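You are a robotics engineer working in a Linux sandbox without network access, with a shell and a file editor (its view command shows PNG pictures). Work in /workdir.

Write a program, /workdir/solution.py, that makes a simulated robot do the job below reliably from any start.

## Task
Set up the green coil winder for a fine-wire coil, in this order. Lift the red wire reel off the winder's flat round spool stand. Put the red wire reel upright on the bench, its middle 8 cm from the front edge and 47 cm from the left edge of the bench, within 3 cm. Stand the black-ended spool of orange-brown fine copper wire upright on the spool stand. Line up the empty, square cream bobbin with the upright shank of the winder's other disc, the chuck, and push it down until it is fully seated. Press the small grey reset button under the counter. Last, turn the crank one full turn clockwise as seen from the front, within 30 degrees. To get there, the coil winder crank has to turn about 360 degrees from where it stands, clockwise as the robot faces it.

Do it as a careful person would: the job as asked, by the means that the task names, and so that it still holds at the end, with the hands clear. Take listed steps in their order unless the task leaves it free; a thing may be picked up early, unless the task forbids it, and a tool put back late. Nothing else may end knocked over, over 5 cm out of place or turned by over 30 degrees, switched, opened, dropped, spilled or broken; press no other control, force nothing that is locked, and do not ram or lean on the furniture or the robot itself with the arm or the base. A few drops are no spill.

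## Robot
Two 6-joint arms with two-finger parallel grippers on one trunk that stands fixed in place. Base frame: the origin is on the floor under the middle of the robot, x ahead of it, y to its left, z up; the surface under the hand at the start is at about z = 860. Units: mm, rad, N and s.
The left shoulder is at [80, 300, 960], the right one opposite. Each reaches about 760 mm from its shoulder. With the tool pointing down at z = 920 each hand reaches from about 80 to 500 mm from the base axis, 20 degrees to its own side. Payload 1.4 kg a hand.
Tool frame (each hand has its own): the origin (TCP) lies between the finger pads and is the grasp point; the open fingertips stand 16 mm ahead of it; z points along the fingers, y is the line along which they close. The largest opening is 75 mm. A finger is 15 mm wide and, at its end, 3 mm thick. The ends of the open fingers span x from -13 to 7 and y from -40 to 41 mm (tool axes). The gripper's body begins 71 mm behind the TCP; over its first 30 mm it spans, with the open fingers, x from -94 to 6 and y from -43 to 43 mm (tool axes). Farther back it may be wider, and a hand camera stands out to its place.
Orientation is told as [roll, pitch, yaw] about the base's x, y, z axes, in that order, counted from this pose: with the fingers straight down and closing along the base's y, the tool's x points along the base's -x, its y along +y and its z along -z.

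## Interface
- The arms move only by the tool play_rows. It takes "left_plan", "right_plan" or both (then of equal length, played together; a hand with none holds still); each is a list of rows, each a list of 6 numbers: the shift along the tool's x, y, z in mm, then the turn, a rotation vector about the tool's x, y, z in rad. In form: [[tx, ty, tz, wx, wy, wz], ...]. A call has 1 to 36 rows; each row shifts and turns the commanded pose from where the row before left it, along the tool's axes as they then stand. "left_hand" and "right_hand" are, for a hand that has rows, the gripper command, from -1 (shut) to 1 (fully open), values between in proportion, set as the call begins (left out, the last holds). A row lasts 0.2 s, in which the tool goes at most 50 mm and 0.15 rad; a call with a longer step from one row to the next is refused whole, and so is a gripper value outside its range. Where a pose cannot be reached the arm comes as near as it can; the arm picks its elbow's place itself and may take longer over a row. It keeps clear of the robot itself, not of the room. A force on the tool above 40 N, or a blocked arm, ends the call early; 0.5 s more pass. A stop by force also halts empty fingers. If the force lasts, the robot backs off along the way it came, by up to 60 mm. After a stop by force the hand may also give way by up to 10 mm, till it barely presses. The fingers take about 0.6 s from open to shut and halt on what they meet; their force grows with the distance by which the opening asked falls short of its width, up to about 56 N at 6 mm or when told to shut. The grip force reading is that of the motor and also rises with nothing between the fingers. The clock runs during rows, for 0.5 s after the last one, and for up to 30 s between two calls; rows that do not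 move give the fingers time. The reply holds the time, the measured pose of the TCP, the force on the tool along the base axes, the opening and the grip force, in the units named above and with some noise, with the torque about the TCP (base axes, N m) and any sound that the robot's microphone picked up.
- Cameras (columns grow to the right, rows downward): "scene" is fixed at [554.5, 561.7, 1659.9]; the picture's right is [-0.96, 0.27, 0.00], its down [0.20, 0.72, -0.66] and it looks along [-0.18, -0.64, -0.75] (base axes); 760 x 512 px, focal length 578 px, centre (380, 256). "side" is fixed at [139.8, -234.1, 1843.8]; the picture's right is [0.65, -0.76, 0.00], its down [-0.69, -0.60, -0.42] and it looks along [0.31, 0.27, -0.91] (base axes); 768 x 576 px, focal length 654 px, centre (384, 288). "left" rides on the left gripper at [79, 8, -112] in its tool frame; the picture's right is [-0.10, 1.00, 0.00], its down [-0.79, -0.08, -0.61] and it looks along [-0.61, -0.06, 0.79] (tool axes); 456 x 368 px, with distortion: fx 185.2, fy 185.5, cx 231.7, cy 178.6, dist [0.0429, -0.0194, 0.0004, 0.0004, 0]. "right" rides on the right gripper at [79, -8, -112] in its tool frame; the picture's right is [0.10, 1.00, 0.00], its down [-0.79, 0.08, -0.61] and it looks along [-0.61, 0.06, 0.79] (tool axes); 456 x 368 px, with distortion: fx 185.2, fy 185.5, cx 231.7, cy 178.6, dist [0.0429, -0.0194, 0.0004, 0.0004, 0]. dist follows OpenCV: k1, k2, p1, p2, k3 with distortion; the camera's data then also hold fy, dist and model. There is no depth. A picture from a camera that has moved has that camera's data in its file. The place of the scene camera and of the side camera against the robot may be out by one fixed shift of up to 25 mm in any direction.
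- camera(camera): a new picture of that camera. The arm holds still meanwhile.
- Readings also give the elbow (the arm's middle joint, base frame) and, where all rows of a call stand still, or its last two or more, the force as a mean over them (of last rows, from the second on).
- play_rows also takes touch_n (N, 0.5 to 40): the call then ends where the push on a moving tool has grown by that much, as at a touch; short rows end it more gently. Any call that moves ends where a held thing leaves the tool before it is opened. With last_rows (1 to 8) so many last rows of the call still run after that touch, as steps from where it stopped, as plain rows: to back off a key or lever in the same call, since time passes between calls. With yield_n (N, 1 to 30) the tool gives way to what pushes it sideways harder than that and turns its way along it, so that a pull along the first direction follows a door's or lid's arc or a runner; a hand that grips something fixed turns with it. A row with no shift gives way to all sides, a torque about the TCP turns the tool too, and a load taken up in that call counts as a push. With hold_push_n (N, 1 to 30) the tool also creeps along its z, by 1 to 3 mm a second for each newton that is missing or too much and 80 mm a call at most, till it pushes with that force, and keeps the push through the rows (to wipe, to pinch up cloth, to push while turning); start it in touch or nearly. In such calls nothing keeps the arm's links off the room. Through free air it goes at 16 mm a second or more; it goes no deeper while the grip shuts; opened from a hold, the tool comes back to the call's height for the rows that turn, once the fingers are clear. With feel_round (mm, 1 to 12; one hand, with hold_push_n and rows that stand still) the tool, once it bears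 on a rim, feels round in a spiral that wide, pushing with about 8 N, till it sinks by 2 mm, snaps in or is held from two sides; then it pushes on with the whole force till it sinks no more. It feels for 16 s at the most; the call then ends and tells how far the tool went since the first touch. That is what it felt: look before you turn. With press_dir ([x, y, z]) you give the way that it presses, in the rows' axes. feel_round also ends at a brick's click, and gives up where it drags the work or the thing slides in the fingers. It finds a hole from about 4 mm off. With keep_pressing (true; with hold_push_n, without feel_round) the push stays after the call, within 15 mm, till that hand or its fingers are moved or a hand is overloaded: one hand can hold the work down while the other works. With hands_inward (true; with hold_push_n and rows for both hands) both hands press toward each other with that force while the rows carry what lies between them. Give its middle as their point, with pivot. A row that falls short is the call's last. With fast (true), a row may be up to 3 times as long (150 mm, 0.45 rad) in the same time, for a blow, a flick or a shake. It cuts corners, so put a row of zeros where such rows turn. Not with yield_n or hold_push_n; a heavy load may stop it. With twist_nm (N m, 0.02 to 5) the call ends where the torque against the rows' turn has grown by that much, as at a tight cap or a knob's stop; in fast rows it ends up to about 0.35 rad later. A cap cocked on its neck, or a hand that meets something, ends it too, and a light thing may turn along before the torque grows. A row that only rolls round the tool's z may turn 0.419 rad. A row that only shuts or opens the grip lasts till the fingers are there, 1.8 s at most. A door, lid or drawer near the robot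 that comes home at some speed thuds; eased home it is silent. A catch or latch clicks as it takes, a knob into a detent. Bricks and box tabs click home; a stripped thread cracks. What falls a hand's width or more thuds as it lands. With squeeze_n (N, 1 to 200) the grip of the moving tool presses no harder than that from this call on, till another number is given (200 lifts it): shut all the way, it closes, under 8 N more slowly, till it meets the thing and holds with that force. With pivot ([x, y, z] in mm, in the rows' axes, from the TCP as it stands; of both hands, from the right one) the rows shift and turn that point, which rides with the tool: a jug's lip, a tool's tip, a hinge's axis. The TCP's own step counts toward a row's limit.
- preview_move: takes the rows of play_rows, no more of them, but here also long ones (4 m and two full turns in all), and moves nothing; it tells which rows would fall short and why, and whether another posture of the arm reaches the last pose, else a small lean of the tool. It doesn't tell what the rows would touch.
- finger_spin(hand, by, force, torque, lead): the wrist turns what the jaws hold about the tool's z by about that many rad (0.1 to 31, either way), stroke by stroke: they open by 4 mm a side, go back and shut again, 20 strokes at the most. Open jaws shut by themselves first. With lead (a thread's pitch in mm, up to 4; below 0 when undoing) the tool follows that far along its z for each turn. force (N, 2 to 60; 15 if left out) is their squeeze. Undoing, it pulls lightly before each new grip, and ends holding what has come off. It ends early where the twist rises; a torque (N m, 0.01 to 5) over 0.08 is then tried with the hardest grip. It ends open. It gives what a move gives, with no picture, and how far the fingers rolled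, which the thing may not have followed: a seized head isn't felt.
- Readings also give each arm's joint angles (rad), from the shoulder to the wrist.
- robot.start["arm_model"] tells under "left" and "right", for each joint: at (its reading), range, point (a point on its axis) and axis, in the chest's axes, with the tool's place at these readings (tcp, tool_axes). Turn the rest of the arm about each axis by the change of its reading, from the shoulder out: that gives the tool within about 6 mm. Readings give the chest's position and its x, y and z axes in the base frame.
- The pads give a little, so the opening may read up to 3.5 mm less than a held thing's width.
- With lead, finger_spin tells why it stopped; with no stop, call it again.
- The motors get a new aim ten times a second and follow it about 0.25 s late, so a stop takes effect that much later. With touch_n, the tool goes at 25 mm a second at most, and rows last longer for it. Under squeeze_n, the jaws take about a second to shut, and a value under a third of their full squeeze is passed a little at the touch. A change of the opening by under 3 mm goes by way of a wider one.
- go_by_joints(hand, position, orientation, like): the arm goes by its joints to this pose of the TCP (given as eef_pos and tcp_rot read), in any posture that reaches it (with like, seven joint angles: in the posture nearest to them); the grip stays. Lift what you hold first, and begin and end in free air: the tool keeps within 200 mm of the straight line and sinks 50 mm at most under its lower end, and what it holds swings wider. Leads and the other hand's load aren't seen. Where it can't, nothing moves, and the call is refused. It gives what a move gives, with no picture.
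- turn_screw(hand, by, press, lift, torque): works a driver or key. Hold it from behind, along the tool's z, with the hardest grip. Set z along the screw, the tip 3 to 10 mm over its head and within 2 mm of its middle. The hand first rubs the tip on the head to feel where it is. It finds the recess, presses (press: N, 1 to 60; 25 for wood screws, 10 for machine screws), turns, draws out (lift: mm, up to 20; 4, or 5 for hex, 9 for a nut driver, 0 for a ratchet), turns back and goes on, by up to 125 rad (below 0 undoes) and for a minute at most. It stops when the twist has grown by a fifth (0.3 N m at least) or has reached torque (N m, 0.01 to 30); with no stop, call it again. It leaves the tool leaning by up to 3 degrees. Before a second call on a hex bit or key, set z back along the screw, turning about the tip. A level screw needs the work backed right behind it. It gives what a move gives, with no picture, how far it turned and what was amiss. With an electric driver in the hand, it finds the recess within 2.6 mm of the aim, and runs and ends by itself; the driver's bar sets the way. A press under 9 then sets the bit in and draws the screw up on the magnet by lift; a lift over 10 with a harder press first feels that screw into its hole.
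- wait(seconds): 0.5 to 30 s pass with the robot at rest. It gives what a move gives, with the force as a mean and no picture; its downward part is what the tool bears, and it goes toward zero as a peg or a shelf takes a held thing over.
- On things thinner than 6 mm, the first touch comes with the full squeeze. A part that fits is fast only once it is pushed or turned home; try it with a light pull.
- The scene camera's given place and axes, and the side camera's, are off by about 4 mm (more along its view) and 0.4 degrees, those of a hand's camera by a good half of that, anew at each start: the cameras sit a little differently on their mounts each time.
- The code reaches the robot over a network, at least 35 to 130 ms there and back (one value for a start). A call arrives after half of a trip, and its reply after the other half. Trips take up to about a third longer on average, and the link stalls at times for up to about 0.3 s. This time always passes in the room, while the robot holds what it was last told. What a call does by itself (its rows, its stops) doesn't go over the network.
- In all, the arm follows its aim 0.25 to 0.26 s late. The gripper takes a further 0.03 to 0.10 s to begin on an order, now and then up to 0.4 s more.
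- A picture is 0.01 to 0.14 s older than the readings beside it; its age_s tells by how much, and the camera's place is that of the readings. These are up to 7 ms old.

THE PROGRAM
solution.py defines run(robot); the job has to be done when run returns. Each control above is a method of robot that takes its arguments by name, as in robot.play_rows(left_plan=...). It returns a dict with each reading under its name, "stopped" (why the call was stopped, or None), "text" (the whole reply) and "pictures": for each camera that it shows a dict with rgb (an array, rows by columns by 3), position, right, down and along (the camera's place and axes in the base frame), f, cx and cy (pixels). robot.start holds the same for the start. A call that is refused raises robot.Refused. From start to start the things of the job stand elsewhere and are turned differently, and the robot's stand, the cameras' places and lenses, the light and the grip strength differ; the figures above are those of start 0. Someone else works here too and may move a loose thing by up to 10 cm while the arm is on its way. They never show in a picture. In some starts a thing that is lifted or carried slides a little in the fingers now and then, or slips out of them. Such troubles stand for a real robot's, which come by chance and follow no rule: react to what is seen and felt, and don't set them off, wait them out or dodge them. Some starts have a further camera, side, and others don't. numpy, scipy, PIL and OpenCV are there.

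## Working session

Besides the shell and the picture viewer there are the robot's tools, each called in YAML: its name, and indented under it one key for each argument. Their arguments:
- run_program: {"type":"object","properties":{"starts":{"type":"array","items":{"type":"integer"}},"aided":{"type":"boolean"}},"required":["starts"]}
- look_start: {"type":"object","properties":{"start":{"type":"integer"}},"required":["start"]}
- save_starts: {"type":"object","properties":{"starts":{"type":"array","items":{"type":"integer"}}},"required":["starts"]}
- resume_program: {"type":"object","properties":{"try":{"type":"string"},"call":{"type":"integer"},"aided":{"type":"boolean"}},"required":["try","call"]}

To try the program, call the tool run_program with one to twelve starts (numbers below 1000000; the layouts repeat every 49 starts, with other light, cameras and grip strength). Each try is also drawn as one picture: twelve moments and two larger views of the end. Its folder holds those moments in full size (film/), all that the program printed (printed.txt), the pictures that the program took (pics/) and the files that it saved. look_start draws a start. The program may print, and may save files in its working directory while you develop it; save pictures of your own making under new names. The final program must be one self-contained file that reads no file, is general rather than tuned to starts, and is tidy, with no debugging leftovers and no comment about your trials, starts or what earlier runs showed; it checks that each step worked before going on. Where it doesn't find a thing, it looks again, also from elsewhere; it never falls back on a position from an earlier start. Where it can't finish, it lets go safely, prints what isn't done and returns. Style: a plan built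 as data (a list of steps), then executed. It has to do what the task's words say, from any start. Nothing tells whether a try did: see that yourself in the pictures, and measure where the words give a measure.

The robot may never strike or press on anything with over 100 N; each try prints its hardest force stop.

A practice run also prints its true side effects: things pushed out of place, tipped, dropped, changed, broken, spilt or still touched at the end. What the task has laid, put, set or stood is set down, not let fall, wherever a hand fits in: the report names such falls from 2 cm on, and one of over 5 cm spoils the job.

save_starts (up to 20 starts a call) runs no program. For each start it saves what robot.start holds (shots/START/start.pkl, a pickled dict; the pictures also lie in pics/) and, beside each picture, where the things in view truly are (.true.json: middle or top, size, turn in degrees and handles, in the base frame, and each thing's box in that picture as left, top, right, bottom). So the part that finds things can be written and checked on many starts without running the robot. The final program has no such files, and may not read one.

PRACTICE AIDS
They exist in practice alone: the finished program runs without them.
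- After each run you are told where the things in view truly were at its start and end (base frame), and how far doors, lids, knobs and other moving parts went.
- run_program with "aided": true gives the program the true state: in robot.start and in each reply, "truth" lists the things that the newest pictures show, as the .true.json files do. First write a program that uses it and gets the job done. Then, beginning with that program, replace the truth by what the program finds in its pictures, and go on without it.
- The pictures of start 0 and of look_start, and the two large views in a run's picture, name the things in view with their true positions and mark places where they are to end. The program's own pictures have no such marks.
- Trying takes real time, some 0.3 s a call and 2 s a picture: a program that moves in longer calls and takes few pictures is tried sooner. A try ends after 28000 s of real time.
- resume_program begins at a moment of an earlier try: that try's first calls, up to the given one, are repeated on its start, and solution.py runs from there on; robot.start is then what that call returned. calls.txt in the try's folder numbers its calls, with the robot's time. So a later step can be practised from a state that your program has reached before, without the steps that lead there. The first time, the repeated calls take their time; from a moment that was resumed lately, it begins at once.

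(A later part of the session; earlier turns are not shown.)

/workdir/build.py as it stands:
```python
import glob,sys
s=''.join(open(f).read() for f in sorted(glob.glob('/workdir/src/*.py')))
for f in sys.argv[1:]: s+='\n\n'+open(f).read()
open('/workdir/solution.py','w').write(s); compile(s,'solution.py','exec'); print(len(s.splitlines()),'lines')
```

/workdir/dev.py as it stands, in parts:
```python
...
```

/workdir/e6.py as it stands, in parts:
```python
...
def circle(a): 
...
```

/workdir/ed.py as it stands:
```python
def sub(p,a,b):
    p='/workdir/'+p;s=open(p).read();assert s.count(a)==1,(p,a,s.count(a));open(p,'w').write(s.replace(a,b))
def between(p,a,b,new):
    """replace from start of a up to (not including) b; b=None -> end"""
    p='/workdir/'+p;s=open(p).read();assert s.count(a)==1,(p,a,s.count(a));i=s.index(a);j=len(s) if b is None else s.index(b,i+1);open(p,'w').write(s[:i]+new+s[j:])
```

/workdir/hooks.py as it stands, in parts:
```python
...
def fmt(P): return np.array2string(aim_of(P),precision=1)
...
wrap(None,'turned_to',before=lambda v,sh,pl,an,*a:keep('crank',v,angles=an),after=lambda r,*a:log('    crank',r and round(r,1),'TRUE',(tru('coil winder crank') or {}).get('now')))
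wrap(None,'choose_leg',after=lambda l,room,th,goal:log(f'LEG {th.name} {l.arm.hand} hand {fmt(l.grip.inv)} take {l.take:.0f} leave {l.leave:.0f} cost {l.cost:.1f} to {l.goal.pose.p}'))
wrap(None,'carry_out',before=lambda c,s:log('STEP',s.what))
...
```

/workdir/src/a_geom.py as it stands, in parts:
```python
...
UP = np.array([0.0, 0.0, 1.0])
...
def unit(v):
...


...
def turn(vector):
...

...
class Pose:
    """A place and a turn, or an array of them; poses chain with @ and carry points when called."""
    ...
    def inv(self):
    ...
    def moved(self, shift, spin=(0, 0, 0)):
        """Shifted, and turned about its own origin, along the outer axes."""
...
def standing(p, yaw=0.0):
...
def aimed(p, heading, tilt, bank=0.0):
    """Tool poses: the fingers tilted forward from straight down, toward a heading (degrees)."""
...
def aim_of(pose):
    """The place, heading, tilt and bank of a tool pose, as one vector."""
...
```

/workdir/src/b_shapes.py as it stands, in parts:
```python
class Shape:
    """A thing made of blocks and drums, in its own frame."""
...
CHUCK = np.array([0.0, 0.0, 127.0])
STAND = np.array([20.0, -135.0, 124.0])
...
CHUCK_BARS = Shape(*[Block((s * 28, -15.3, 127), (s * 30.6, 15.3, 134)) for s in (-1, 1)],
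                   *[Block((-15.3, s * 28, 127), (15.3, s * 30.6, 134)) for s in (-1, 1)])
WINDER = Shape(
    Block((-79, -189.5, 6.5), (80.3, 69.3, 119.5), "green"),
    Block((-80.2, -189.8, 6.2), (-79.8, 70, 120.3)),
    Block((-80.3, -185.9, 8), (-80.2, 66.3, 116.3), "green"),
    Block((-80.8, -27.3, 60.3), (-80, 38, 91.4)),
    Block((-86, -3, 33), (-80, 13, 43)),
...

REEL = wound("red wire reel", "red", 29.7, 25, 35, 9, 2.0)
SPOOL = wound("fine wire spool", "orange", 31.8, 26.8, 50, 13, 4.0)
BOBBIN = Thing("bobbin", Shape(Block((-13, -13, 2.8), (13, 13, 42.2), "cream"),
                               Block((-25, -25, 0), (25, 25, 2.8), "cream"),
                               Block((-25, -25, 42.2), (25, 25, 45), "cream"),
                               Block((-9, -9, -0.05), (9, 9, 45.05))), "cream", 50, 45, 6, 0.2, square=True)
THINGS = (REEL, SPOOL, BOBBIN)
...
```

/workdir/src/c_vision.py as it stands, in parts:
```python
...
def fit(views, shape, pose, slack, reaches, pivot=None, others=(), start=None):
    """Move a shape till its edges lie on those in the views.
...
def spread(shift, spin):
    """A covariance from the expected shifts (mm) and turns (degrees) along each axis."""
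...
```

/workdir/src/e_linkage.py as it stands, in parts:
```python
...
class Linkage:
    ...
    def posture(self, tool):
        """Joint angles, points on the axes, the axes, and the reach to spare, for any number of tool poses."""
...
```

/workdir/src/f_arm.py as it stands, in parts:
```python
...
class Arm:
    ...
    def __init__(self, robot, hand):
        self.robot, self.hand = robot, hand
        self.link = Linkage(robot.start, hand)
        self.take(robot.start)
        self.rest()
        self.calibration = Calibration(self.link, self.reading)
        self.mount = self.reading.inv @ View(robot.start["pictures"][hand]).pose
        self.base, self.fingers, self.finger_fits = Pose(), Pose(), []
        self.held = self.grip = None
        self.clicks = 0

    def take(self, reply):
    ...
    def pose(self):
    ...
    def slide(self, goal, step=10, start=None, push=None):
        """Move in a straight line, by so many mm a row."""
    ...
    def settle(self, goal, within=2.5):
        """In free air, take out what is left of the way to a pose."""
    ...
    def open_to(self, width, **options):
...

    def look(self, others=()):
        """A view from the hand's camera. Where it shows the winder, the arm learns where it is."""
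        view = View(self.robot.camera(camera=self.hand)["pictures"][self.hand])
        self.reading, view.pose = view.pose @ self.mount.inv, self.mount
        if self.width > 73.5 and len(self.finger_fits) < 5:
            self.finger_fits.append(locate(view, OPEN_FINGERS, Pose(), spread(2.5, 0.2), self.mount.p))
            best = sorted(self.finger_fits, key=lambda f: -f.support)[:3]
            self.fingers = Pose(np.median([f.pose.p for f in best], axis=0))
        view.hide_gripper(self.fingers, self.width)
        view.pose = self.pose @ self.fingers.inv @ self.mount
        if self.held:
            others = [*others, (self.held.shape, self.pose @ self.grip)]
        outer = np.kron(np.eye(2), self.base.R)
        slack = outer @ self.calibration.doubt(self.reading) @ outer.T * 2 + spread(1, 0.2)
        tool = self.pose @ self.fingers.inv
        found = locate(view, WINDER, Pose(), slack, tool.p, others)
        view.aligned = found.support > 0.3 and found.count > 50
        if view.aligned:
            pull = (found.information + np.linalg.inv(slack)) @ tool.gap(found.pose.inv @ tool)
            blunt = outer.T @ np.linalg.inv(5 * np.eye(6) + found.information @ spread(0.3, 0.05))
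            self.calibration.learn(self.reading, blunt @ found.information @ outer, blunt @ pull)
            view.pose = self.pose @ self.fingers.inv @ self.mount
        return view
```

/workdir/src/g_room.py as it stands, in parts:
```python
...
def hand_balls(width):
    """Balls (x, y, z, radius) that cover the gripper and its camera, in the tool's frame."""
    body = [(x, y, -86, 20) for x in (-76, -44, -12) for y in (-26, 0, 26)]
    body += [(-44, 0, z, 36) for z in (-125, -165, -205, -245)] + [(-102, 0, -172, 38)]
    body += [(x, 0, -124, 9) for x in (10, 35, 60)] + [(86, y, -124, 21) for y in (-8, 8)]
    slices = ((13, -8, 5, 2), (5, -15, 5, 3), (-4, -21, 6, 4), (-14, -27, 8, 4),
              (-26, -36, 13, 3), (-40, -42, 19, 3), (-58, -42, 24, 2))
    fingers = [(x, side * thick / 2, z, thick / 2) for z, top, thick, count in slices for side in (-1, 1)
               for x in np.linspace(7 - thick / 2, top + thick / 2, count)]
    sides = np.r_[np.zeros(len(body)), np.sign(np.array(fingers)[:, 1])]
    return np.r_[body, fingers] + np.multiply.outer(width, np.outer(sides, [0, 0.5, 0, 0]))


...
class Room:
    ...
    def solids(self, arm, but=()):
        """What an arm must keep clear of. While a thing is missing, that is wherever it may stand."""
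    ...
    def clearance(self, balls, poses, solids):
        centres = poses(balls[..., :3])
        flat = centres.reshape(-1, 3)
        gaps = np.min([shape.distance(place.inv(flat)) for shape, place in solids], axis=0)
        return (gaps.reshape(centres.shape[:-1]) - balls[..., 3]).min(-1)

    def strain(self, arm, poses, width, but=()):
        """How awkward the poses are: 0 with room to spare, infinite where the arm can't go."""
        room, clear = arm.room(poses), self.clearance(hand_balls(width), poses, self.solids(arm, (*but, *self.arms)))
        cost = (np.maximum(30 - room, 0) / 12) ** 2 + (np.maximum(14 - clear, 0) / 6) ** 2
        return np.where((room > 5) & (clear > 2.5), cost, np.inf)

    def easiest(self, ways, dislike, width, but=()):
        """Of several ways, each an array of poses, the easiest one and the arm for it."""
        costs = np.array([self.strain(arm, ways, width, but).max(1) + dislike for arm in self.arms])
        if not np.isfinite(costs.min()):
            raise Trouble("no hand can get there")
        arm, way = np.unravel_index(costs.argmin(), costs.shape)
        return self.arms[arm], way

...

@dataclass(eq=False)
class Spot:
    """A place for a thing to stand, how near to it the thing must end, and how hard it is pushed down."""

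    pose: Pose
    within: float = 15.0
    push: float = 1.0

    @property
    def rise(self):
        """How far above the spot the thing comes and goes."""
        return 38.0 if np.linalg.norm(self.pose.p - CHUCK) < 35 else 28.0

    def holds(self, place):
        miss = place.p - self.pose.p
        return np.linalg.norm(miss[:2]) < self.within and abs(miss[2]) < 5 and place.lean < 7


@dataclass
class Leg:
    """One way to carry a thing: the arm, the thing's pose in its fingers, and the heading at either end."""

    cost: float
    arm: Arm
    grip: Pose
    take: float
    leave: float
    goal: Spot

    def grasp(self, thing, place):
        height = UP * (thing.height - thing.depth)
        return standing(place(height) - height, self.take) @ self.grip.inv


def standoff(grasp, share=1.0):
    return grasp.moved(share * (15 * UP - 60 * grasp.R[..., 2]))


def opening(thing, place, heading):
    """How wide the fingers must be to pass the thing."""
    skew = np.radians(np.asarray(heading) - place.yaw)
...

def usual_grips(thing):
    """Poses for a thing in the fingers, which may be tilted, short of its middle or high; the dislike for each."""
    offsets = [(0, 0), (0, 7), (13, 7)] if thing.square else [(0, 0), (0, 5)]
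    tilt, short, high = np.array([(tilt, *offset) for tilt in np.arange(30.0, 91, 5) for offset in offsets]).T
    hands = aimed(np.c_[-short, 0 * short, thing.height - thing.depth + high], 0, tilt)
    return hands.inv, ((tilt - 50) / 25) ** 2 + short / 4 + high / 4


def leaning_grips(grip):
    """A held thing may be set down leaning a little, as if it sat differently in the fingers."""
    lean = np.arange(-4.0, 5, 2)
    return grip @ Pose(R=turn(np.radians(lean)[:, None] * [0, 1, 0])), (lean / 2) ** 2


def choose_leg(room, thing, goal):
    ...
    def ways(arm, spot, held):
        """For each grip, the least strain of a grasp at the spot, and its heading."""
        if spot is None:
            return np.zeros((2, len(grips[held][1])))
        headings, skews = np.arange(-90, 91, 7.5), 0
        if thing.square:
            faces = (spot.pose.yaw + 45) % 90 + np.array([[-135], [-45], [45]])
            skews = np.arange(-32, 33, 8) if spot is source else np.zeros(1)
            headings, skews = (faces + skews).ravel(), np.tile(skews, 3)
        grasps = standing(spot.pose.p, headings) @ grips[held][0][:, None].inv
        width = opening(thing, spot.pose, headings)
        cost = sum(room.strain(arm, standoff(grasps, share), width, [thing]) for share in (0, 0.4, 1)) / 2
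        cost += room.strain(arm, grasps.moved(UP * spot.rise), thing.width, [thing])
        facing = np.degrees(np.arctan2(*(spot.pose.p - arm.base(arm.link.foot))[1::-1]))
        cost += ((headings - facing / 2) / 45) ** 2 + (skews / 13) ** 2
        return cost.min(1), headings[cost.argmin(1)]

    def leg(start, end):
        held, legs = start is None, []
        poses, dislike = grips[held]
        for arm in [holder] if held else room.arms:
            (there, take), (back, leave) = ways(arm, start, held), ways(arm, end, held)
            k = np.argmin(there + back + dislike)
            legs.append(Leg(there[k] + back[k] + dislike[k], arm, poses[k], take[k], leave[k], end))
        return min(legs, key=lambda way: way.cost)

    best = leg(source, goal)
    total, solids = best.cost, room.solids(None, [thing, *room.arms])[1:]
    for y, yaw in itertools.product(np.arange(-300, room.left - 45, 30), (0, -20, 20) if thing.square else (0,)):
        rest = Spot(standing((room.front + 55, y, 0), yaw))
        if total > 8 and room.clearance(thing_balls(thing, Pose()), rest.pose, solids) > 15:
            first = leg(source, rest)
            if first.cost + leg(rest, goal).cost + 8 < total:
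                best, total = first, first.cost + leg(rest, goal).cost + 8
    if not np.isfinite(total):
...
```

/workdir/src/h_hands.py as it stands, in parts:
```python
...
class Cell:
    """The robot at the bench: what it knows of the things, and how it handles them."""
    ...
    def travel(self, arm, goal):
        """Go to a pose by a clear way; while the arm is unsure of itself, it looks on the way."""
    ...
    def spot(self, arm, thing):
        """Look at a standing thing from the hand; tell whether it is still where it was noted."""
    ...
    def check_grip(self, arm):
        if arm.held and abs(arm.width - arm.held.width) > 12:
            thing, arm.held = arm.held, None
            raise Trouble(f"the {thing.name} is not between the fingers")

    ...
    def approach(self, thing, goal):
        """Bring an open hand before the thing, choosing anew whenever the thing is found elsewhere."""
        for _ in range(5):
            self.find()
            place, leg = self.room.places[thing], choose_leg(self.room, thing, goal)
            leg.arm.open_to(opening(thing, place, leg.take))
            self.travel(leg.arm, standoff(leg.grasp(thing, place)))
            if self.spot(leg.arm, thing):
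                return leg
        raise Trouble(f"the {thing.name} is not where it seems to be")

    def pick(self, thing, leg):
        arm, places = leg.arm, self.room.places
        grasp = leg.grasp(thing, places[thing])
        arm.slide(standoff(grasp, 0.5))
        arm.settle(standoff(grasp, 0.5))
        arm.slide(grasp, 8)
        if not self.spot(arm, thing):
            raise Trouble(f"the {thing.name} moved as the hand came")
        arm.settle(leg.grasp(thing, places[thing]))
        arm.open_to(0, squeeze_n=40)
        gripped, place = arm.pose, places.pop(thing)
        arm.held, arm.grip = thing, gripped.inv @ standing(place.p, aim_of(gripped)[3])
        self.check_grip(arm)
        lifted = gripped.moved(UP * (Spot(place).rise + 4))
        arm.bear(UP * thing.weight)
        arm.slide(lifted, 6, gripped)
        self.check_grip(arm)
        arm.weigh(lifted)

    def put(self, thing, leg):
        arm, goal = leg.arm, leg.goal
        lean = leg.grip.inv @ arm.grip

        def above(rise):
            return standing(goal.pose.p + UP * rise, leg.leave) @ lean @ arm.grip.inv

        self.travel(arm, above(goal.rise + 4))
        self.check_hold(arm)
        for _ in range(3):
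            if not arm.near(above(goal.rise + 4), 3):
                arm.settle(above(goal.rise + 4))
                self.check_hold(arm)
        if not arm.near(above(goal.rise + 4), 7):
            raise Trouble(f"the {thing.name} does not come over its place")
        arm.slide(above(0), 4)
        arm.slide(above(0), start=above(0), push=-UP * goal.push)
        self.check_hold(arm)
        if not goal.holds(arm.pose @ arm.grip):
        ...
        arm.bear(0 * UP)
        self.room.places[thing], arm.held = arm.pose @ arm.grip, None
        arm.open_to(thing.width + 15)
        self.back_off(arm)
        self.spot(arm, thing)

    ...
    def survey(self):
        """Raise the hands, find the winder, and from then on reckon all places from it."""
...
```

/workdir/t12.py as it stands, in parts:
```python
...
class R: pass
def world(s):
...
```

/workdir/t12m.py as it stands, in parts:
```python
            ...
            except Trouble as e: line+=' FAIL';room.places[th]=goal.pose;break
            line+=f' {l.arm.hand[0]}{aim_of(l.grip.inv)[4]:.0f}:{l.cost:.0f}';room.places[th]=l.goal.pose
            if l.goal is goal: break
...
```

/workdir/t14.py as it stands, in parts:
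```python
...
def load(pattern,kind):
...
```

```bash
cd /workdir
cat > t21.py <<'E'
# true pose of the held thing in the (estimated) hand frame, over each carry
from t14 import *
import collections
N={REEL.name:'insulated wire reel',SPOOL.name:'fine copper wire spool',BOBBIN.name:'coil bobbin'}
out=collections.OrderedDict()
for d in load(sys.argv[1],'track'):
    if not d['held']: continue
    T={t['name']:t for t in d['truth']}.get(N[d['name']])
    if T is None: continue
    c=d['v'].pose.inv(np.array(T['centre'])-d['O'])
    out.setdefault((d['run'],d['name'].split()[-1]),[]).append(c)
for k,c in out.items():
    c=np.array(c);print(k[0][4:],k[1],' '.join(f'{x:.0f}' for x in np.linalg.norm(c-c[0],axis=1)))
E
python t21.py '019*'; echo; python t21.py '018*'; grep -h "open_to 0" runs/019*/log.txt | sed -E 's/.* w/w/' | tr '\n' ' '
```

```text
start68 reel 0 5 3 5
start68 spool 0 6 6 5
start79 reel 0 3 1 2
start79 spool 0 3 3 3 3
start88 reel 0 4 4 3 4
start88 spool 0 1 0 0

start3 reel 0 3 3 3 5
start3 spool 0 2 3 4
start3 bobbin 0 2 2 19 18 18 8 8 8
start58 reel 0 2 3 3 4
start58 spool 0 1 1 1 1
start58 bobbin 0 3 2 3
start68 reel 0 2 3 2 4
start68 spool 0 4 5 5 5
start68 bobbin 0 6 6 5
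start77 reel 0 3 4 3 4
start77 spool 0 3 3 3
start77 bobbin 0 4 3 3 5 7 6 7 7
start79 reel 0 6 4 4 5
start79 spool 0 2 3 2
start79 bobbin 0 3 3
start81 reel 0 3 3 4
start81 spool 0 3 3
start81 bobbin 0 2 1
start88 reel 0 2 2 2
start88 spool 0 4 4 3
start88 bobbin 0 2 2 2
start96 reel 0 4 3 3
start96 spool 0 5 4 4
start96 bobbin 0 3 4 3
w58.3 g56.9 w62.3 g56.7 w58.9 g59.2 w61.3 g58.9 w58.2 g55.5 w62.7 g55.3 
```

```bash
cd /workdir && python - <<'E'
from ed import *
sub('src/b_shapes.py','29.7, 25, 35, 9, 2.0','29.7, 25, 35, 12, 2.0')
sub('src/b_shapes.py','31.8, 26.8, 50, 13, 4.0','31.8, 26.8, 50, 15, 4.0')
sub('src/b_shapes.py','"cream", 50, 45, 6, 0.2','"cream", 50, 45, 12, 0.2')
sub('src/g_room.py','[(0, 0), (0, 7), (13, 7)] if thing.square else [(0, 0), (0, 5)]','[(0, 0), (0, 6), (0, 12), (13, 12)] if thing.square else [(0, 0), (0, 4), (0, 8)]')
sub('src/g_room.py','short / 4 + high / 4','short / 4 + (high / 5) ** 2')
sub('src/g_room.py','np.arange(-32, 33, 8)','np.arange(-24, 25, 8)')
sub('src/h_hands.py','''        arm.open_to(0, squeeze_n=40)
        gripped''','''        arm.open_to(0, squeeze_n=60)
        gripped''')
E
cat > t22.py <<'E'
from t12 import *
import matplotlib; matplotlib.use('Agg'); import matplotlib.pyplot as plt
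fig,ax=plt.subplots(figsize=(8,8))
for s in range(49):
    room,O=world(s)
    for th,c in((SPOOL,'orange'),(BOBBIN,'b'),(REEL,'r')):
        p=room.places[th].p;ax.plot(-p[1],p[0],'.',color=c)
        if th is BOBBIN: ax.text(-p[1],p[0],f'{s}',fontsize=8)
    if s in(36,28,26,32,47,23): print(s,O,room.places[BOBBIN].p,room.places[BOBBIN].yaw%90)
ax.plot([-70,190,190,-70,-70],[-80,-80,80,80,-80],'g');ax.plot([-220,-220,300],[250,-210,-210],'k');ax.set_aspect('equal');ax.grid();plt.tight_layout();plt.savefig('v/a.png',dpi=80)
E
python t22.py; (python t12m.py 0 > /tmp/a0 & python t12m.py 1 > /tmp/a1; wait); sort -n /tmp/a0 /tmp/a1 | grep -E "FAIL|:([4-9]|[1-9][0-9])" | cut -d'|' -f1-4
```

```text
 9 [590  80] | r60:1 | r55:0 | l55:4 
23 [590  80] | r60:1 | r55:0 | l60:8 
26 [590 -20] | r60:1 | r50:0 | r60:8 
28 [590  80] | r60:1 | l65:5 | l60:15 
30 [590 130] | l60:1 | l60:2 | l60:7 
32 [590  80] | r60:1 | l70:1 | l60:8 
36 [590 -20] | r55:1 | r50:0 | FAIL 
39 [590 -20] | r60:1 | r50:0 | r60:4 
44 [590 -20] | r55:1 | r50:0 | r60:4 
47 [590  80] | r60:1 | r60:0 | l55:5 Traceback (most recent call last):
  File "/workdir/t22.py", line 2, in <module>
    import matplotlib; matplotlib.use('Agg'); import matplotlib.pyplot as plt
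    ^^^^^^^^^^^^^^^^^
ModuleNotFoundError: No module named 'matplotlib'
```

```bash
cd /workdir && cat > t22.py <<'E'
from t12 import *
im=np.full((800,900,3),255,np.uint8)
def px(p): return (int(450-1.5*(p[1]+30)),int(420-1.5*p[0]))
cv2.rectangle(im,px((-80,70)),px((80,-190)),(0,150,0),2);cv2.line(im,px((-210,220)),px((-210,-330)),(0,0,0));cv2.line(im,px((-210,220)),px((280,220)),(0,0,0))
for s in range(49):
    room,O=world(s)
    for th,c in((SPOOL,(255,140,0)),(BOBBIN,(0,0,255)),(REEL,(255,0,0))):
        P=room.places[th];cv2.circle(im,px(P.p),3,c,-1)
        if th is BOBBIN: cv2.putText(im,str(s),px(P.p),0,.45,(0,0,0))
    if s in(36,28,26,32,47,23):
        P=room.places[BOBBIN];print(s,O,P.p,P.yaw%90);cv2.polylines(im,[np.array([px(q) for q in P([(25,25,0),(25,-25,0),(-25,-25,0),(-25,25,0)])])],True,(0,0,255))
cv2.imwrite('v/a.png',im[...,::-1])
E
python t22.py
```

```text
23 [590.  80. 860.] [154. 125.   0.] 52.0
26 [590. -20. 860.] [-21. 185.   0.] 10.0
28 [590.  80. 860.] [115. 121.   0.] 10.0
32 [590.  80. 860.] [ 85. 112.   0.] 9.0
36 [590. -20. 860.] [134.  68.   0.] 53.99999999999999
47 [590.  80. 860.] [114. 129.   0.] 9.999999999999998
```

View /workdir/v/a.png

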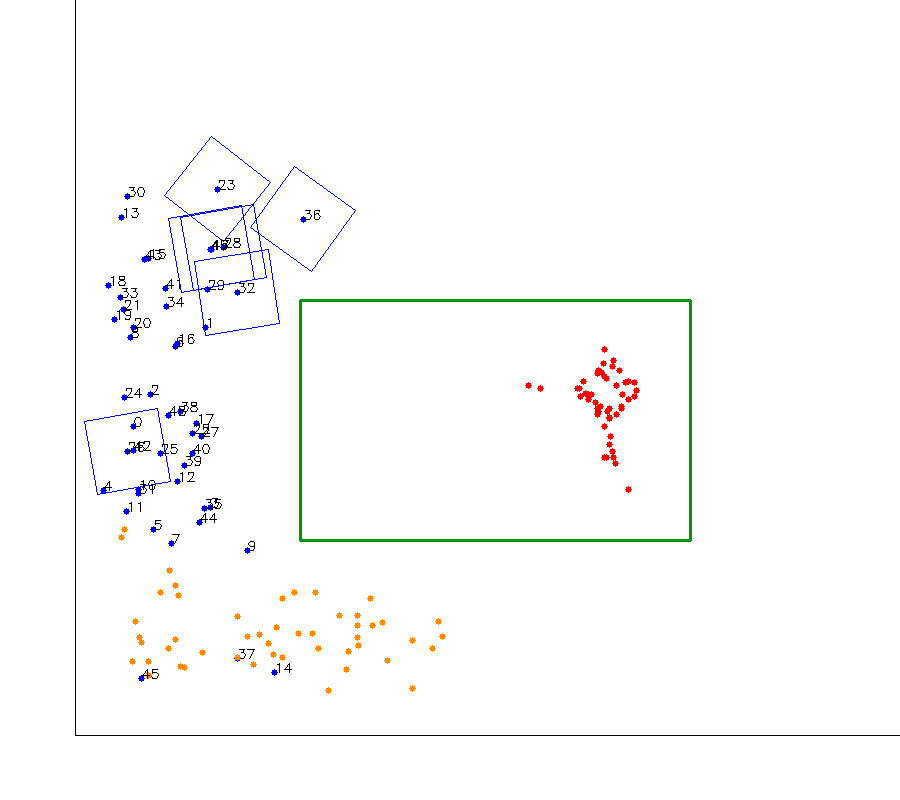

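```bash
cd /workdir && cat > t23.py <<'E'
from t12 import *
room,O=world(36);room.places[REEL]=Pose((-130,-250,0));room.places[SPOOL]=Pose(STAND)
P=room.places[BOBBIN]
for arm in room.arms:
  for bank in (0,-20,20,-40,40):
    rows=[]
    for short,depth in((0,6),(0,0),(13,0),(20,0),(13,6)):
        h,t=np.mgrid[-90:60:4,30:91:2.5].reshape(2,-1)
        g=aimed(P.p+UP*(45-depth),h,t,bank);g=g.moved(-short*unit(g.R[...,2]*[1,1,0]))
        r=arm.room(g);c=room.clearance(hand_balls(np.full(len(h),70.)),g,room.solids(arm,(BOBBIN,*room.arms)))
        m=np.minimum(r-2.5,c);k=m.argmax();rows.append(f's{short}d{depth}: h{h[k]:.0f} t{t[k]:.0f} r{r[k]:.0f} c{c[k]:.0f}')
    print(arm.hand,bank,' | '.join(rows))
E
python t23.py
```

```text
left 0 s0d6: h-50 t65 r-5 c-14 | s0d0: h-54 t68 r-6 c-10 | s13d0: h-54 t68 r3 c-8 | s20d0: h-54 t65 r1 c-5 | s13d6: h-54 t65 r-3 c-9
left -20 s0d6: h-38 t65 r-4 c-10 | s0d0: h-42 t68 r-4 c-9 | s13d0: h-42 t65 r-2 c-4 | s20d0: h-42 t65 r3 c-3 | s13d6: h-38 t62 r-2 c-8
left 20 s0d6: h-70 t65 r-8 c-10 | s0d0: h-70 t68 r-6 c-9 | s13d0: h-70 t65 r-1 c-4 | s20d0: h-70 t62 r-0 c-3 | s13d6: h-70 t62 r-4 c-6
left -40 s0d6: h-10 t52 r-0 c-3 | s0d0: h-10 t52 r-1 c-3 | s13d0: h-34 t65 r4 c-1 | s20d0: h-30 t62 r11 c2 | s13d6: h-30 t62 r6 c-2
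left 40 s0d6: h-86 t62 r-2 c-3 | s0d0: h-86 t60 r-2 c-5 | s13d0: h-86 t60 r5 c3 | s20d0: h-86 t60 r9 c6 | s13d6: h-86 t60 r6 c3
right 0 s0d6: h54 t70 r-26 c-34 | s0d0: h54 t72 r-21 c-34 | s13d0: h-10 t75 r-27 c-34 | s20d0: h-6 t72 r-19 c-38 | s13d6: h-10 t75 r-26 c-34
right -20 s0d6: h2 t75 r-29 c-38 | s0d0: h-2 t78 r-32 c-33 | s13d0: h-2 t75 r-29 c-30 | s20d0: h2 t70 r-29 c-33 | s13d6: h-2 t75 r-29 c-33
right 20 s0d6: h2 t60 r-28 c-35 | s0d0: h2 t60 r-29 c-35 | s13d0: h58 t75 r-31 c-36 | s20d0: h58 t75 r-26 c-34 | s13d6: h58 t75 r-30 c-38
right -40 s0d6: h6 t78 r-26 c-31 | s0d0: h6 t78 r-27 c-31 | s13d0: h2 t80 r-20 c-30 | s20d0: h6 t78 r-11 c-32 | s13d6: h6 t75 r-23 c-28
right 40 s0d6: h-10 t48 r-27 c-32 | s0d0: h-10 t48 r-28 c-32 | s13d0: h-10 t40 r-33 c-36 | s20d0: h-34 t82 r-34 c-34 | s13d6: h-10 t40 r-32 c-36
```

```bash
cd /workdir && cat > e11.py <<'E'
def _run(robot):
    c=Cell(robot);c.survey();a=c.arms[1]
    a.open_to(0,squeeze_n=10)
    for tilt,bank in((62,0),(75,0),(88,0),(75,-30)):
        def low(P): return P((86,0,-124))[2]-21
        P=aimed(np.array([-20.,-280,0]),0,tilt,bank);P=P.moved(UP*(14-low(P)))
        c.travel(a,P.moved(UP*25));a.look();a.slide(P);a.look();a.settle(P,1.5);a.look()
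        out=[]
        for d in range(3,46,3):
            Q=P.moved(-UP*d)
            if Q((7,0,16))[2]<2: break
            a.slide(Q,4,start=P.moved(-UP*(d-3)));out.append(f'{14-d}:{low(a.pose):.1f}')
            if low(a.pose)-(14-d)>9: break
        print(tilt,bank,' '.join(out));a.look();print('  after look',low(a.pose).round(1),aim_of(a.pose)[4].round(1))
        a.slide(P.moved(UP*25))
E
python build.py hooks.py e11.py
```

```text
1585 lines
```

run_program:
  starts: [1]
  aided: true

```text
start 1: the program ran to its end; ended at 125 s after 87 calls; force stops 0; side effects: none; picture: runs/020_start1/film.png
truly, at the start (base frame, mm): insulated wire reel middle [602.0, -47.0, 1001.0], turned -108.0 degrees; fine copper wire spool middle [438.0, 62.0, 885.0], turned 153.0 degrees; winder spool stand top [610.0, -55.0, 984.0], turned -90.0 degrees; coil bobbin middle [652.0, 213.0, 882.0], turned 87.0 degrees; winder chuck top [590.0, 80.0, 987.0], turned -90.0 degrees; coil winder reset button middle [507.0, 85.0, 898.0], slid to -0.0 (shut 0.0, open 3.0); coil winder crank middle [475.0, -40.0, 899.0], turned to -0.0 degrees (shut 0.0, open 360.0); new field coil middle [457.0, -370.0, 876.0], turned -90.0 degrees; varnish tin middle [617.0, -370.0, 890.0], turned -90.0 degrees; varnish brush middle [557.0, -480.0, 867.0], turned -170.0 degrees; winding bench left drawer middle [584.0, -200.0, 743.0], slid to 0.0 (shut 0.0, open 386.0); coil winder spindle middle [590.0, 80.0, 986.0], turned to 0.0 degrees (shut 0.0, open 360.0)
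truly, at the end (base frame, mm): insulated wire reel middle [602.0, -47.0, 1001.0], turned -108.0 degrees; winding bench top [710.0, -700.0, 860.0], turned -90.0 degrees; fine copper wire spool middle [438.0, 62.0, 885.0], turned 153.0 degrees; winder spool stand top [610.0, -55.0, 984.0], turned -90.0 degrees; coil bobbin middle [652.0, 213.0, 882.0], turned 87.0 degrees; winder chuck top [590.0, 80.0, 987.0], turned -90.0 degrees; coil winder reset button middle [507.0, 85.0, 898.0], slid to -0.0 (shut 0.0, open 3.0); coil winder crank middle [475.0, -40.0, 899.0], turned to -0.0 degrees (shut 0.0, open 360.0); varnish tin middle [617.0, -370.0, 890.0], turned -90.0 degrees; winding bench left drawer middle [584.0, -200.0, 743.0], slid to 0.0 (shut 0.0, open 386.0); new field coil middle [457.0, -370.0, 876.0], turned -90.0 degrees; coil winder spindle middle [590.0, 80.0, 986.0], turned to 0.0 degrees (shut 0.0, open 360.0); varnish brush middle [557.0, -480.0, 867.0], turned -170.0 degrees; thick copper wire spool middle [920.0, -250.0, 890.0], turned -180.0 degrees
truly, parts that move: coil winder reset button slides from 0 (shut) to 3 (open) mm: -0 at the start, -0 to -0 on the way, -0 at the end; coil winder crank turns from 0 (shut) to 360 (open) degrees: -0 at the start, -0 to -0 on the way, -0 at the end; winding bench left drawer slides from 0 (shut) to 386 (open) mm: 0 at the start, 0 to 0 on the way, 0 at the end; coil winder spindle turns from 0 (shut) to 360 (open) degrees: 0 at the start, 0 to 0 on the way, 0 at the end
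62 0 11:10.6 8:7.7 5:4.2 2:2.7 -1:-2.3 -4:-5.1 -7:-7.0 -10:-7.4 -13:-7.8 -16:-7.8 -19:-8.4
  after look -8.5 61.7
75 0 11:11.7 8:8.0 5:4.9 2:0.9 -1:-2.3 -4:-5.0 -7:-6.7 -10:-6.4 -13:-7.0 -16:-7.0
  after look -7.2 75.4
88 0 11:10.2 8:6.9 5:4.2 2:1.3 -1:-2.1 -4:-4.3 -7:-6.2 -10:-6.5 -13:-6.8 -16:-6.9
  after look -6.9 89.8
75 -30 11:10.0 8:7.8 5:5.7 2:1.8 -1:-0.8 -4:-4.1 -7:-6.9 -10:-9.2 -13:-9.5 -16:-10.0 -19:-10.1 -22:-10.3
  after look -10.8 76.5
```

```bash
cd /workdir
python - <<'E'
from ed import *
f='src/g_room.py'
sub(f,'(86, y, -124, 21)','(86, y, -124, 15)')
between(f,'def usual_grips(','def leaning_grips(','''def usual_grips(thing):
    """Poses for a thing in the fingers, which may be tilted, short of its middle or high; the dislike for each."""
    offsets = [(0, 0), (0, 6), (8, 10), (18, 12), (24, 14)] if thing.square else [(0, 0), (0, 4), (0, 8)]
    tilts = np.r_[30:60:5, 60:70:2.5, 70:91:5]
    tilt, short, high = np.array([(tilt, *offset) for tilt in tilts for offset in offsets]).T
    hands = aimed(np.c_[-short, 0 * short, thing.height - thing.depth + high], 0, tilt)
    return hands.inv, ((tilt - 50) / 25) ** 2 + (short / 8) ** 2 + (high / 5) ** 2


''')
sub(f,'''        poses, dislike = grips[held]
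''','''        poses, dislike = grips[held][0], grips[held][1] * (1.0 if end is goal else 0.4)
''')
E
sed -i 's/{aim_of(l.grip.inv)\[4\]:.0f}:/{aim_of(l.grip.inv)[4]:.0f}\/{-l.grip.inv.p[0]:.0f}\/{th.height-l.grip.inv.p[2]:.0f}k{(l.take-room.places[th].yaw+45)%90-45 if th.square else 0:.0f}:/; /circle=np/,/except Trouble as e: line+=. FAIL.$/d' t12m.py; time (python t12m.py 0 > /tmp/a0 & python t12m.py 1 > /tmp/a1; wait); sort -n /tmp/a0 /tmp/a1 | grep -E "FAIL|:([3-9]|[1-9][0-9])|^ 3" | cut -d'|' -f1-4
```

```text
 3 [740 430] | l70/0/8k0:3 | l75/0/15k0:2 | l60/-0/12k0:2 l75/-0/12k0:2
 9 [590  80] | r60/0/12k0:1 | r55/-0/15k0:0 | l55/0/12k8:4
15 [590 -20] | r55/-0/12k0:1 | r50/0/15k0:0 | l63/-0/6k0:6
18 [590 -20] | r50/0/8k0:1 | r50/0/15k0:0 | l63/-0/6k0:6
21 [590 -20] | r60/0/12k0:1 | r50/0/15k0:0 | l63/-0/6k0:6
23 [590  80] | r60/0/12k0:1 | r55/-0/15k0:0 | l63/-0/6k16:6
26 [590 -20] | r60/0/12k0:1 | r50/0/15k0:0 | r63/-0/6k16:6
28 [590  80] | r60/0/12k0:1 | l65/0/11k0:2 | l63/18/0k-24:16
30 [590 130] | l60/0/12k0:1 | l60/-0/15k0:1 | l60/-0/12k-24:5
32 [590  80] | r60/0/12k0:1 | l70/-0/15k0:1 | l60/-0/12k24:7
36 [590 -20] | r55/-0/8k0:1 | r50/0/15k0:0 | FAIL
40 [590 -20] | r60/0/12k0:1 | r50/0/15k0:0 | l63/-0/6k0:6
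47 [590  80] | r60/0/12k0:1 | r63/0/15k0:0 | l55/0/12k-24:5
real	5m46.531s
user	10m47.181s
sys	0m23.711s
```

```bash
cd /workdir && sed -i 's/for bank in (0,-20,20,-40,40):/for bank in (0,-8,8):/; s/((0,6),(0,0),(13,0),(20,0),(13,6))/((8,2),(18,0),(24,-2),(24,-4))/; s/for arm in room.arms:/for arm in room.arms[:1]:/; s/np.mgrid\[-90:60:4,30:91:2.5\]/np.mgrid[-90:60:2,50:81:1]/' t23.py && cat >> t23.py <<'E'
arm=room.arms[0]
for h in(-44,-52,-60):
  for t in(62.5,65,67.5,70):
    g=aimed(P.p+UP*47,h,t);g=g.moved(-24*unit(g.R[...,2]*[1,1,0]))
    print(h,t,'room',arm.room(g).round(0),arm.link.posture(arm.base.inv@g)[3].round(0),[room.clearance(hand_balls(70.),g,[s]).round(0) for s in room.solids(arm,(BOBBIN,*room.arms))[:2]])
E
python t23.py
```

```text
left 0 s8d2: h-58 t69 r-5 c-8 | s18d0: h-58 t68 r-1 c-4 | s24d-2: h-58 t68 r3 c-1 | s24d-4: h-58 t68 r2 c1
left -8 s8d2: h-50 t68 r-1 c-7 | s18d0: h-50 t66 r0 c-4 | s24d-2: h-52 t67 r2 c-0 | s24d-4: h-52 t68 r5 c-0
left 8 s8d2: h-62 t68 r-3 c-6 | s18d0: h-62 t67 r1 c-4 | s24d-2: h-62 t67 r4 c-2 | s24d-4: h-62 t68 r6 c-1
-44 62.5 room 15.0 15.0 [np.float64(13.0), np.float64(-13.0)]
-44 65 room 23.0 23.0 [np.float64(6.0), np.float64(-11.0)]
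-44 67.5 room 30.0 30.0 [np.float64(-0.0), np.float64(-10.0)]
-44 70 room 36.0 36.0 [np.float64(-6.0), np.float64(-10.0)]
-52 62.5 room 1.0 1.0 [np.float64(13.0), np.float64(-7.0)]
-52 65 room 8.0 8.0 [np.float64(6.0), np.float64(-6.0)]
-52 67.5 room 15.0 15.0 [np.float64(-0.0), np.float64(-5.0)]
-52 70 room 22.0 22.0 [np.float64(-6.0), np.float64(-4.0)]
-60 62.5 room -18.0 -18.0 [np.float64(13.0), np.float64(-0.0)]
-60 65 room -11.0 -11.0 [np.float64(6.0), np.float64(1.0)]
-60 67.5 room -4.0 -4.0 [np.float64(-0.0), np.float64(2.0)]
-60 70 room 3.0 3.0 [np.float64(-6.0), np.float64(2.0)]
```

```bash
cd /workdir && python - <<'E'
from ed import *
f='src/g_room.py'
between(f,'''    def strain(self''','''    def easiest(''','''    def strain(self, arm, poses, width, but=()):
        """How awkward the poses are: 0 with room to spare, infinite where the arm can't go."""
        room = arm.room(poses)
        clear, reached = np.zeros(room.shape), room > 5
        balls = hand_balls(np.broadcast_to(width, room.shape)[reached])
        clear[reached] = self.clearance(balls, poses[reached], self.solids(arm, (*but, *self.arms)))
        cost = (np.maximum(30 - room, 0) / 12) ** 2 + (np.maximum(14 - clear, 0) / 6) ** 2
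        return np.where(clear > 2.5, cost, np.inf)

''')
between(f,'''@dataclass
class Leg:''','''    best = leg(source, goal)''','''@dataclass
class Grip:
    """A thing's pose in the fingers, its width between them, and the dislike for that; or arrays of these."""

    pose: Pose
    span: np.ndarray
    dislike: np.ndarray

    def __getitem__(self, index):
        return Grip(self.pose[index], self.span[index], self.dislike[index])


@dataclass
class Leg:
    """One way to carry a thing: the arm, its grip, and the heading at either end."""

    cost: float
    arm: Arm
    grip: Grip
    take: float
    leave: float
    goal: Spot

    def grasp(self, thing, place):
        height = UP * (thing.height - thing.depth)
        return standing(place(height) - height, self.take) @ self.grip.pose.inv


def standoff(grasp, share=1.0):
    return grasp.moved(share * (15 * UP - 60 * grasp.R[..., 2]))


def opening(thing, span, skew):
    """How wide the fingers must be to pass the thing."""
    across = np.abs(np.cos(np.radians(skew))) + np.abs(np.sin(np.radians(skew))) if thing.square else 1
    return np.minimum(span * across + 15, 75)


def usual_grips(thing):
    """Grips across the top flange. In a tight corner, the bobbin is pinched by the wall beside its hole."""
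    top, tilts = thing.height - thing.depth, np.r_[30:60:5, 60:70:2.5, 70:91:5]
    grips = [(0, 0, top + high, tilt, thing.width, (high / 5) ** 2) for high in (0, 4, 8) for tilt in tilts]
    if thing.square:
        grips += [(-7.3, side, thing.height + 8, tilt, 16, 14) for side in (-17, 17) for tilt in tilts if 45 <= tilt <= 70]
    x, y, z, tilt, span, dislike = np.array(grips).T
    return Grip(aimed(np.c_[x, y, z], 0, tilt).inv, span, dislike + ((tilt - 50) / 25) ** 2)


def leaning_grips(arm):
    """A held thing may be set down leaning a little, as if it sat differently in the fingers."""
    lean = np.arange(-4.0, 5, 2)
    return Grip(arm.grip @ Pose(R=turn(np.radians(lean)[:, None] * [0, 1, 0])), arm.span + 0 * lean, (lean / 2) ** 2)


def choose_leg(room, thing, goal):
    """The first leg of the easiest way to the goal: straight there, or by a rest on the bench."""
    holder = next((arm for arm in room.arms if arm.held is thing), None)
    source = None if holder else Spot(room.places[thing])
    grips = {False: usual_grips(thing), True: holder and leaning_grips(holder)}

    @functools.cache
    def ways(arm, spot, held):
        """For each grip, the least strain of a grasp at the spot, and its heading."""
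        grip = grips[held][:, None]
        if spot is None:
            return np.zeros((2, len(grip.span)))
        headings, skews = np.arange(-90, 91, 7.5), 0
        if thing.square:
            faces = (spot.pose.yaw + 45) % 90 + np.array([[-135], [-45], [45]])
            skews = np.arange(-24, 25, 8) if spot is source else np.zeros(1)
            headings, skews = (faces + skews).ravel(), np.tile(skews, 3)
        grasps, width = standing(spot.pose.p, headings) @ grip.pose.inv, opening(thing, grip.span, skews)
        cost = sum(room.strain(arm, standoff(grasps, share), width, [thing]) for share in (0, 0.4, 1)) / 2
        cost += room.strain(arm, grasps.moved(UP * spot.rise), grip.span, [thing])
        facing = np.degrees(np.arctan2(*(spot.pose.p - arm.base(arm.link.foot))[1::-1]))
        cost += ((headings - facing / 2) / 45) ** 2 + (skews * thing.width / grip.span / 13) ** 2
        return cost.min(1), headings[cost.argmin(1)]

    def leg(start, end):
        held, legs = start is None, []
        for arm in [holder] if held else room.arms:
            (there, take), (back, leave) = ways(arm, start, held), ways(arm, end, held)
            costs = there + back + grips[held].dislike * (1.0 if end is goal else 0.4)
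            k = costs.argmin()
            legs.append(Leg(costs[k], arm, grips[held][k], take[k], leave[k], end))
        return min(legs, key=lambda way: way.cost)

''')
sub(f,'''        return (gaps.reshape(centres.shape[:-1]) - balls[..., 3]).min(-1)''','''        return (gaps.reshape(centres.shape[:-1]) - balls[..., 3]).min(-1)''')
f='src/f_arm.py'
sub(f,'self.held = self.grip = None','self.held = self.grip = self.span = None')
sub(f,'''    def look(self''','''    def shut(self, force):
        """Shut the fingers. What turns between them as they close may seem to leave them, so they try twice."""
        try:
            self.open_to(0, squeeze_n=force)
        except Trouble:
            self.open_to(0, squeeze_n=force)

    def look(self''')
f='src/h_hands.py'
sub(f,'abs(arm.width - arm.held.width) > 12','abs(arm.width - arm.span) > 8')
sub(f,'leg.arm.open_to(opening(thing, place, leg.take))','leg.arm.open_to(opening(thing, leg.grip.span, leg.take - place.yaw))')
sub(f,'''        arm.open_to(0, squeeze_n=60)
''','''        arm.shut(60)
''')
sub(f,'arm.held, arm.grip = thing, gripped.inv @ standing(place.p, aim_of(gripped)[3])','arm.held, arm.span, arm.grip = thing, leg.grip.span, gripped.inv @ standing(place.p, aim_of(gripped)[3])')
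sub(f,'lean = leg.grip.inv @ arm.grip','lean = leg.grip.pose.inv @ arm.grip')
sub(f,'arm.open_to(thing.width + 15)','arm.open_to(arm.span + 15)')
sub(f,'''        arm.open_to(0, squeeze_n=40)
''','''        arm.shut(40)
''')
sub('hooks.py','fmt(l.grip.inv)','fmt(l.grip.pose.inv)')
E
sed -i 's/l.grip.inv/l.grip.pose.inv/g' t12m.py; time (python t12m.py 0 > /tmp/a0 & python t12m.py 1 > /tmp/a1; wait); sort -n /tmp/a0 /tmp/a1 | grep -E "FAIL|:([3-9]|[1-9][0-9])|^ 3|^36" | cut -d'|' -f1-4
```

```text
 3 [740 430] | l70/0/8k0:3 | l75/0/15k0:2 | l60/-0/12k0:2 l75/-0/12k0:2
 9 [590  80] | r60/0/12k0:1 | r55/-0/15k0:0 | l55/0/12k8:4
15 [590 -20] | r55/-0/12k0:1 | r50/0/15k0:0 | l63/0/8k0:5
18 [590 -20] | r50/0/8k0:1 | r50/0/15k0:0 | l63/0/8k0:5
21 [590 -20] | r60/0/12k0:1 | r50/0/15k0:0 | l63/0/8k0:5
23 [590  80] | r60/0/12k0:1 | r55/-0/15k0:0 | l63/0/8k16:5
26 [590 -20] | r60/0/12k0:1 | r50/0/15k0:0 | l63/0/8k0:5
28 [590  80] | r60/0/12k0:1 | l65/0/11k0:2 | l55/7/-8k0:7 l55/0/12k0:0
30 [590 130] | l60/0/12k0:1 | l60/-0/15k0:1 | l60/-0/12k-24:5
32 [590  80] | r60/0/12k0:1 | l70/-0/15k0:1 | l60/-0/12k24:7
36 [590 -20] | r55/-0/8k0:1 | r50/0/15k0:0 | l68/7/-8k0:10 l68/0/12k0:1
40 [590 -20] | r60/0/12k0:1 | r50/0/15k0:0 | l63/0/8k0:6
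47 [590  80] | r60/0/12k0:1 | r63/0/15k0:0 | l55/0/12k-24:5
real	2m0.436s
user	3m39.816s
sys	0m8.272s
```

```bash
cd /workdir
cat > t24.py <<'E'
from t14 import *
import collections
R=collections.defaultdict(list)
for d in load(sys.argv[1],'survey'): R[d['run']].append(d['v'])
oth=[(Shape(*[p for p in WINDER.parts if p not in CHUCK_BARS.parts]),Pose())]
for run,vs in R.items():
    line=run[4:]
    for sel in ([0],[1],[2,3],[0,2,3],[0,1,2,3]):
        an=np.arange(-45,45,7.5)+2
        fs=[fit([vs[k] for k in sel],CHUCK_BARS,standing((0,0,0),a),spread((.7,.7,.7),(.1,.1,5)),(3,2,1.5),CHUCK,oth) for a in an]
        e=np.array([f.pose.yaw for f in fs]);m=np.array([f.merit for f in fs]);k=m.argmax()
        line+=f' | {e[k]:5.1f} {m[k]:.1f}/{m[abs(e)>10].max():.1f}'
    print(line)
E
python t24.py '01[58]*'
```

```text
start1 |   1.7 4.2/3.7 |   0.6 5.6/2.6 |  16.8 2.6/2.6 |  -3.1 4.9/4.1 |   0.8 7.2/5.2
start11 |  -1.0 5.1/2.0 |   0.7 5.8/3.6 |   2.2 1.8/1.4 |  -1.0 5.2/2.7 |  -0.7 7.8/3.0
start19 |  -0.0 5.0/2.7 |   0.5 4.4/1.8 |  -5.5 1.8/1.4 |   0.0 5.3/3.1 |  -2.1 7.2/3.2Traceback (most recent call last):
  File "/workdir/t24.py", line 10, in <module>
    fs=[fit([vs[k] for k in sel],CHUCK_BARS,standing((0,0,0),a),spread((.7,.7,.7),(.1,.1,5)),(3,2,1.5),CHUCK,oth) for a in an]
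             ~~^^^
IndexError: list index out of range
```

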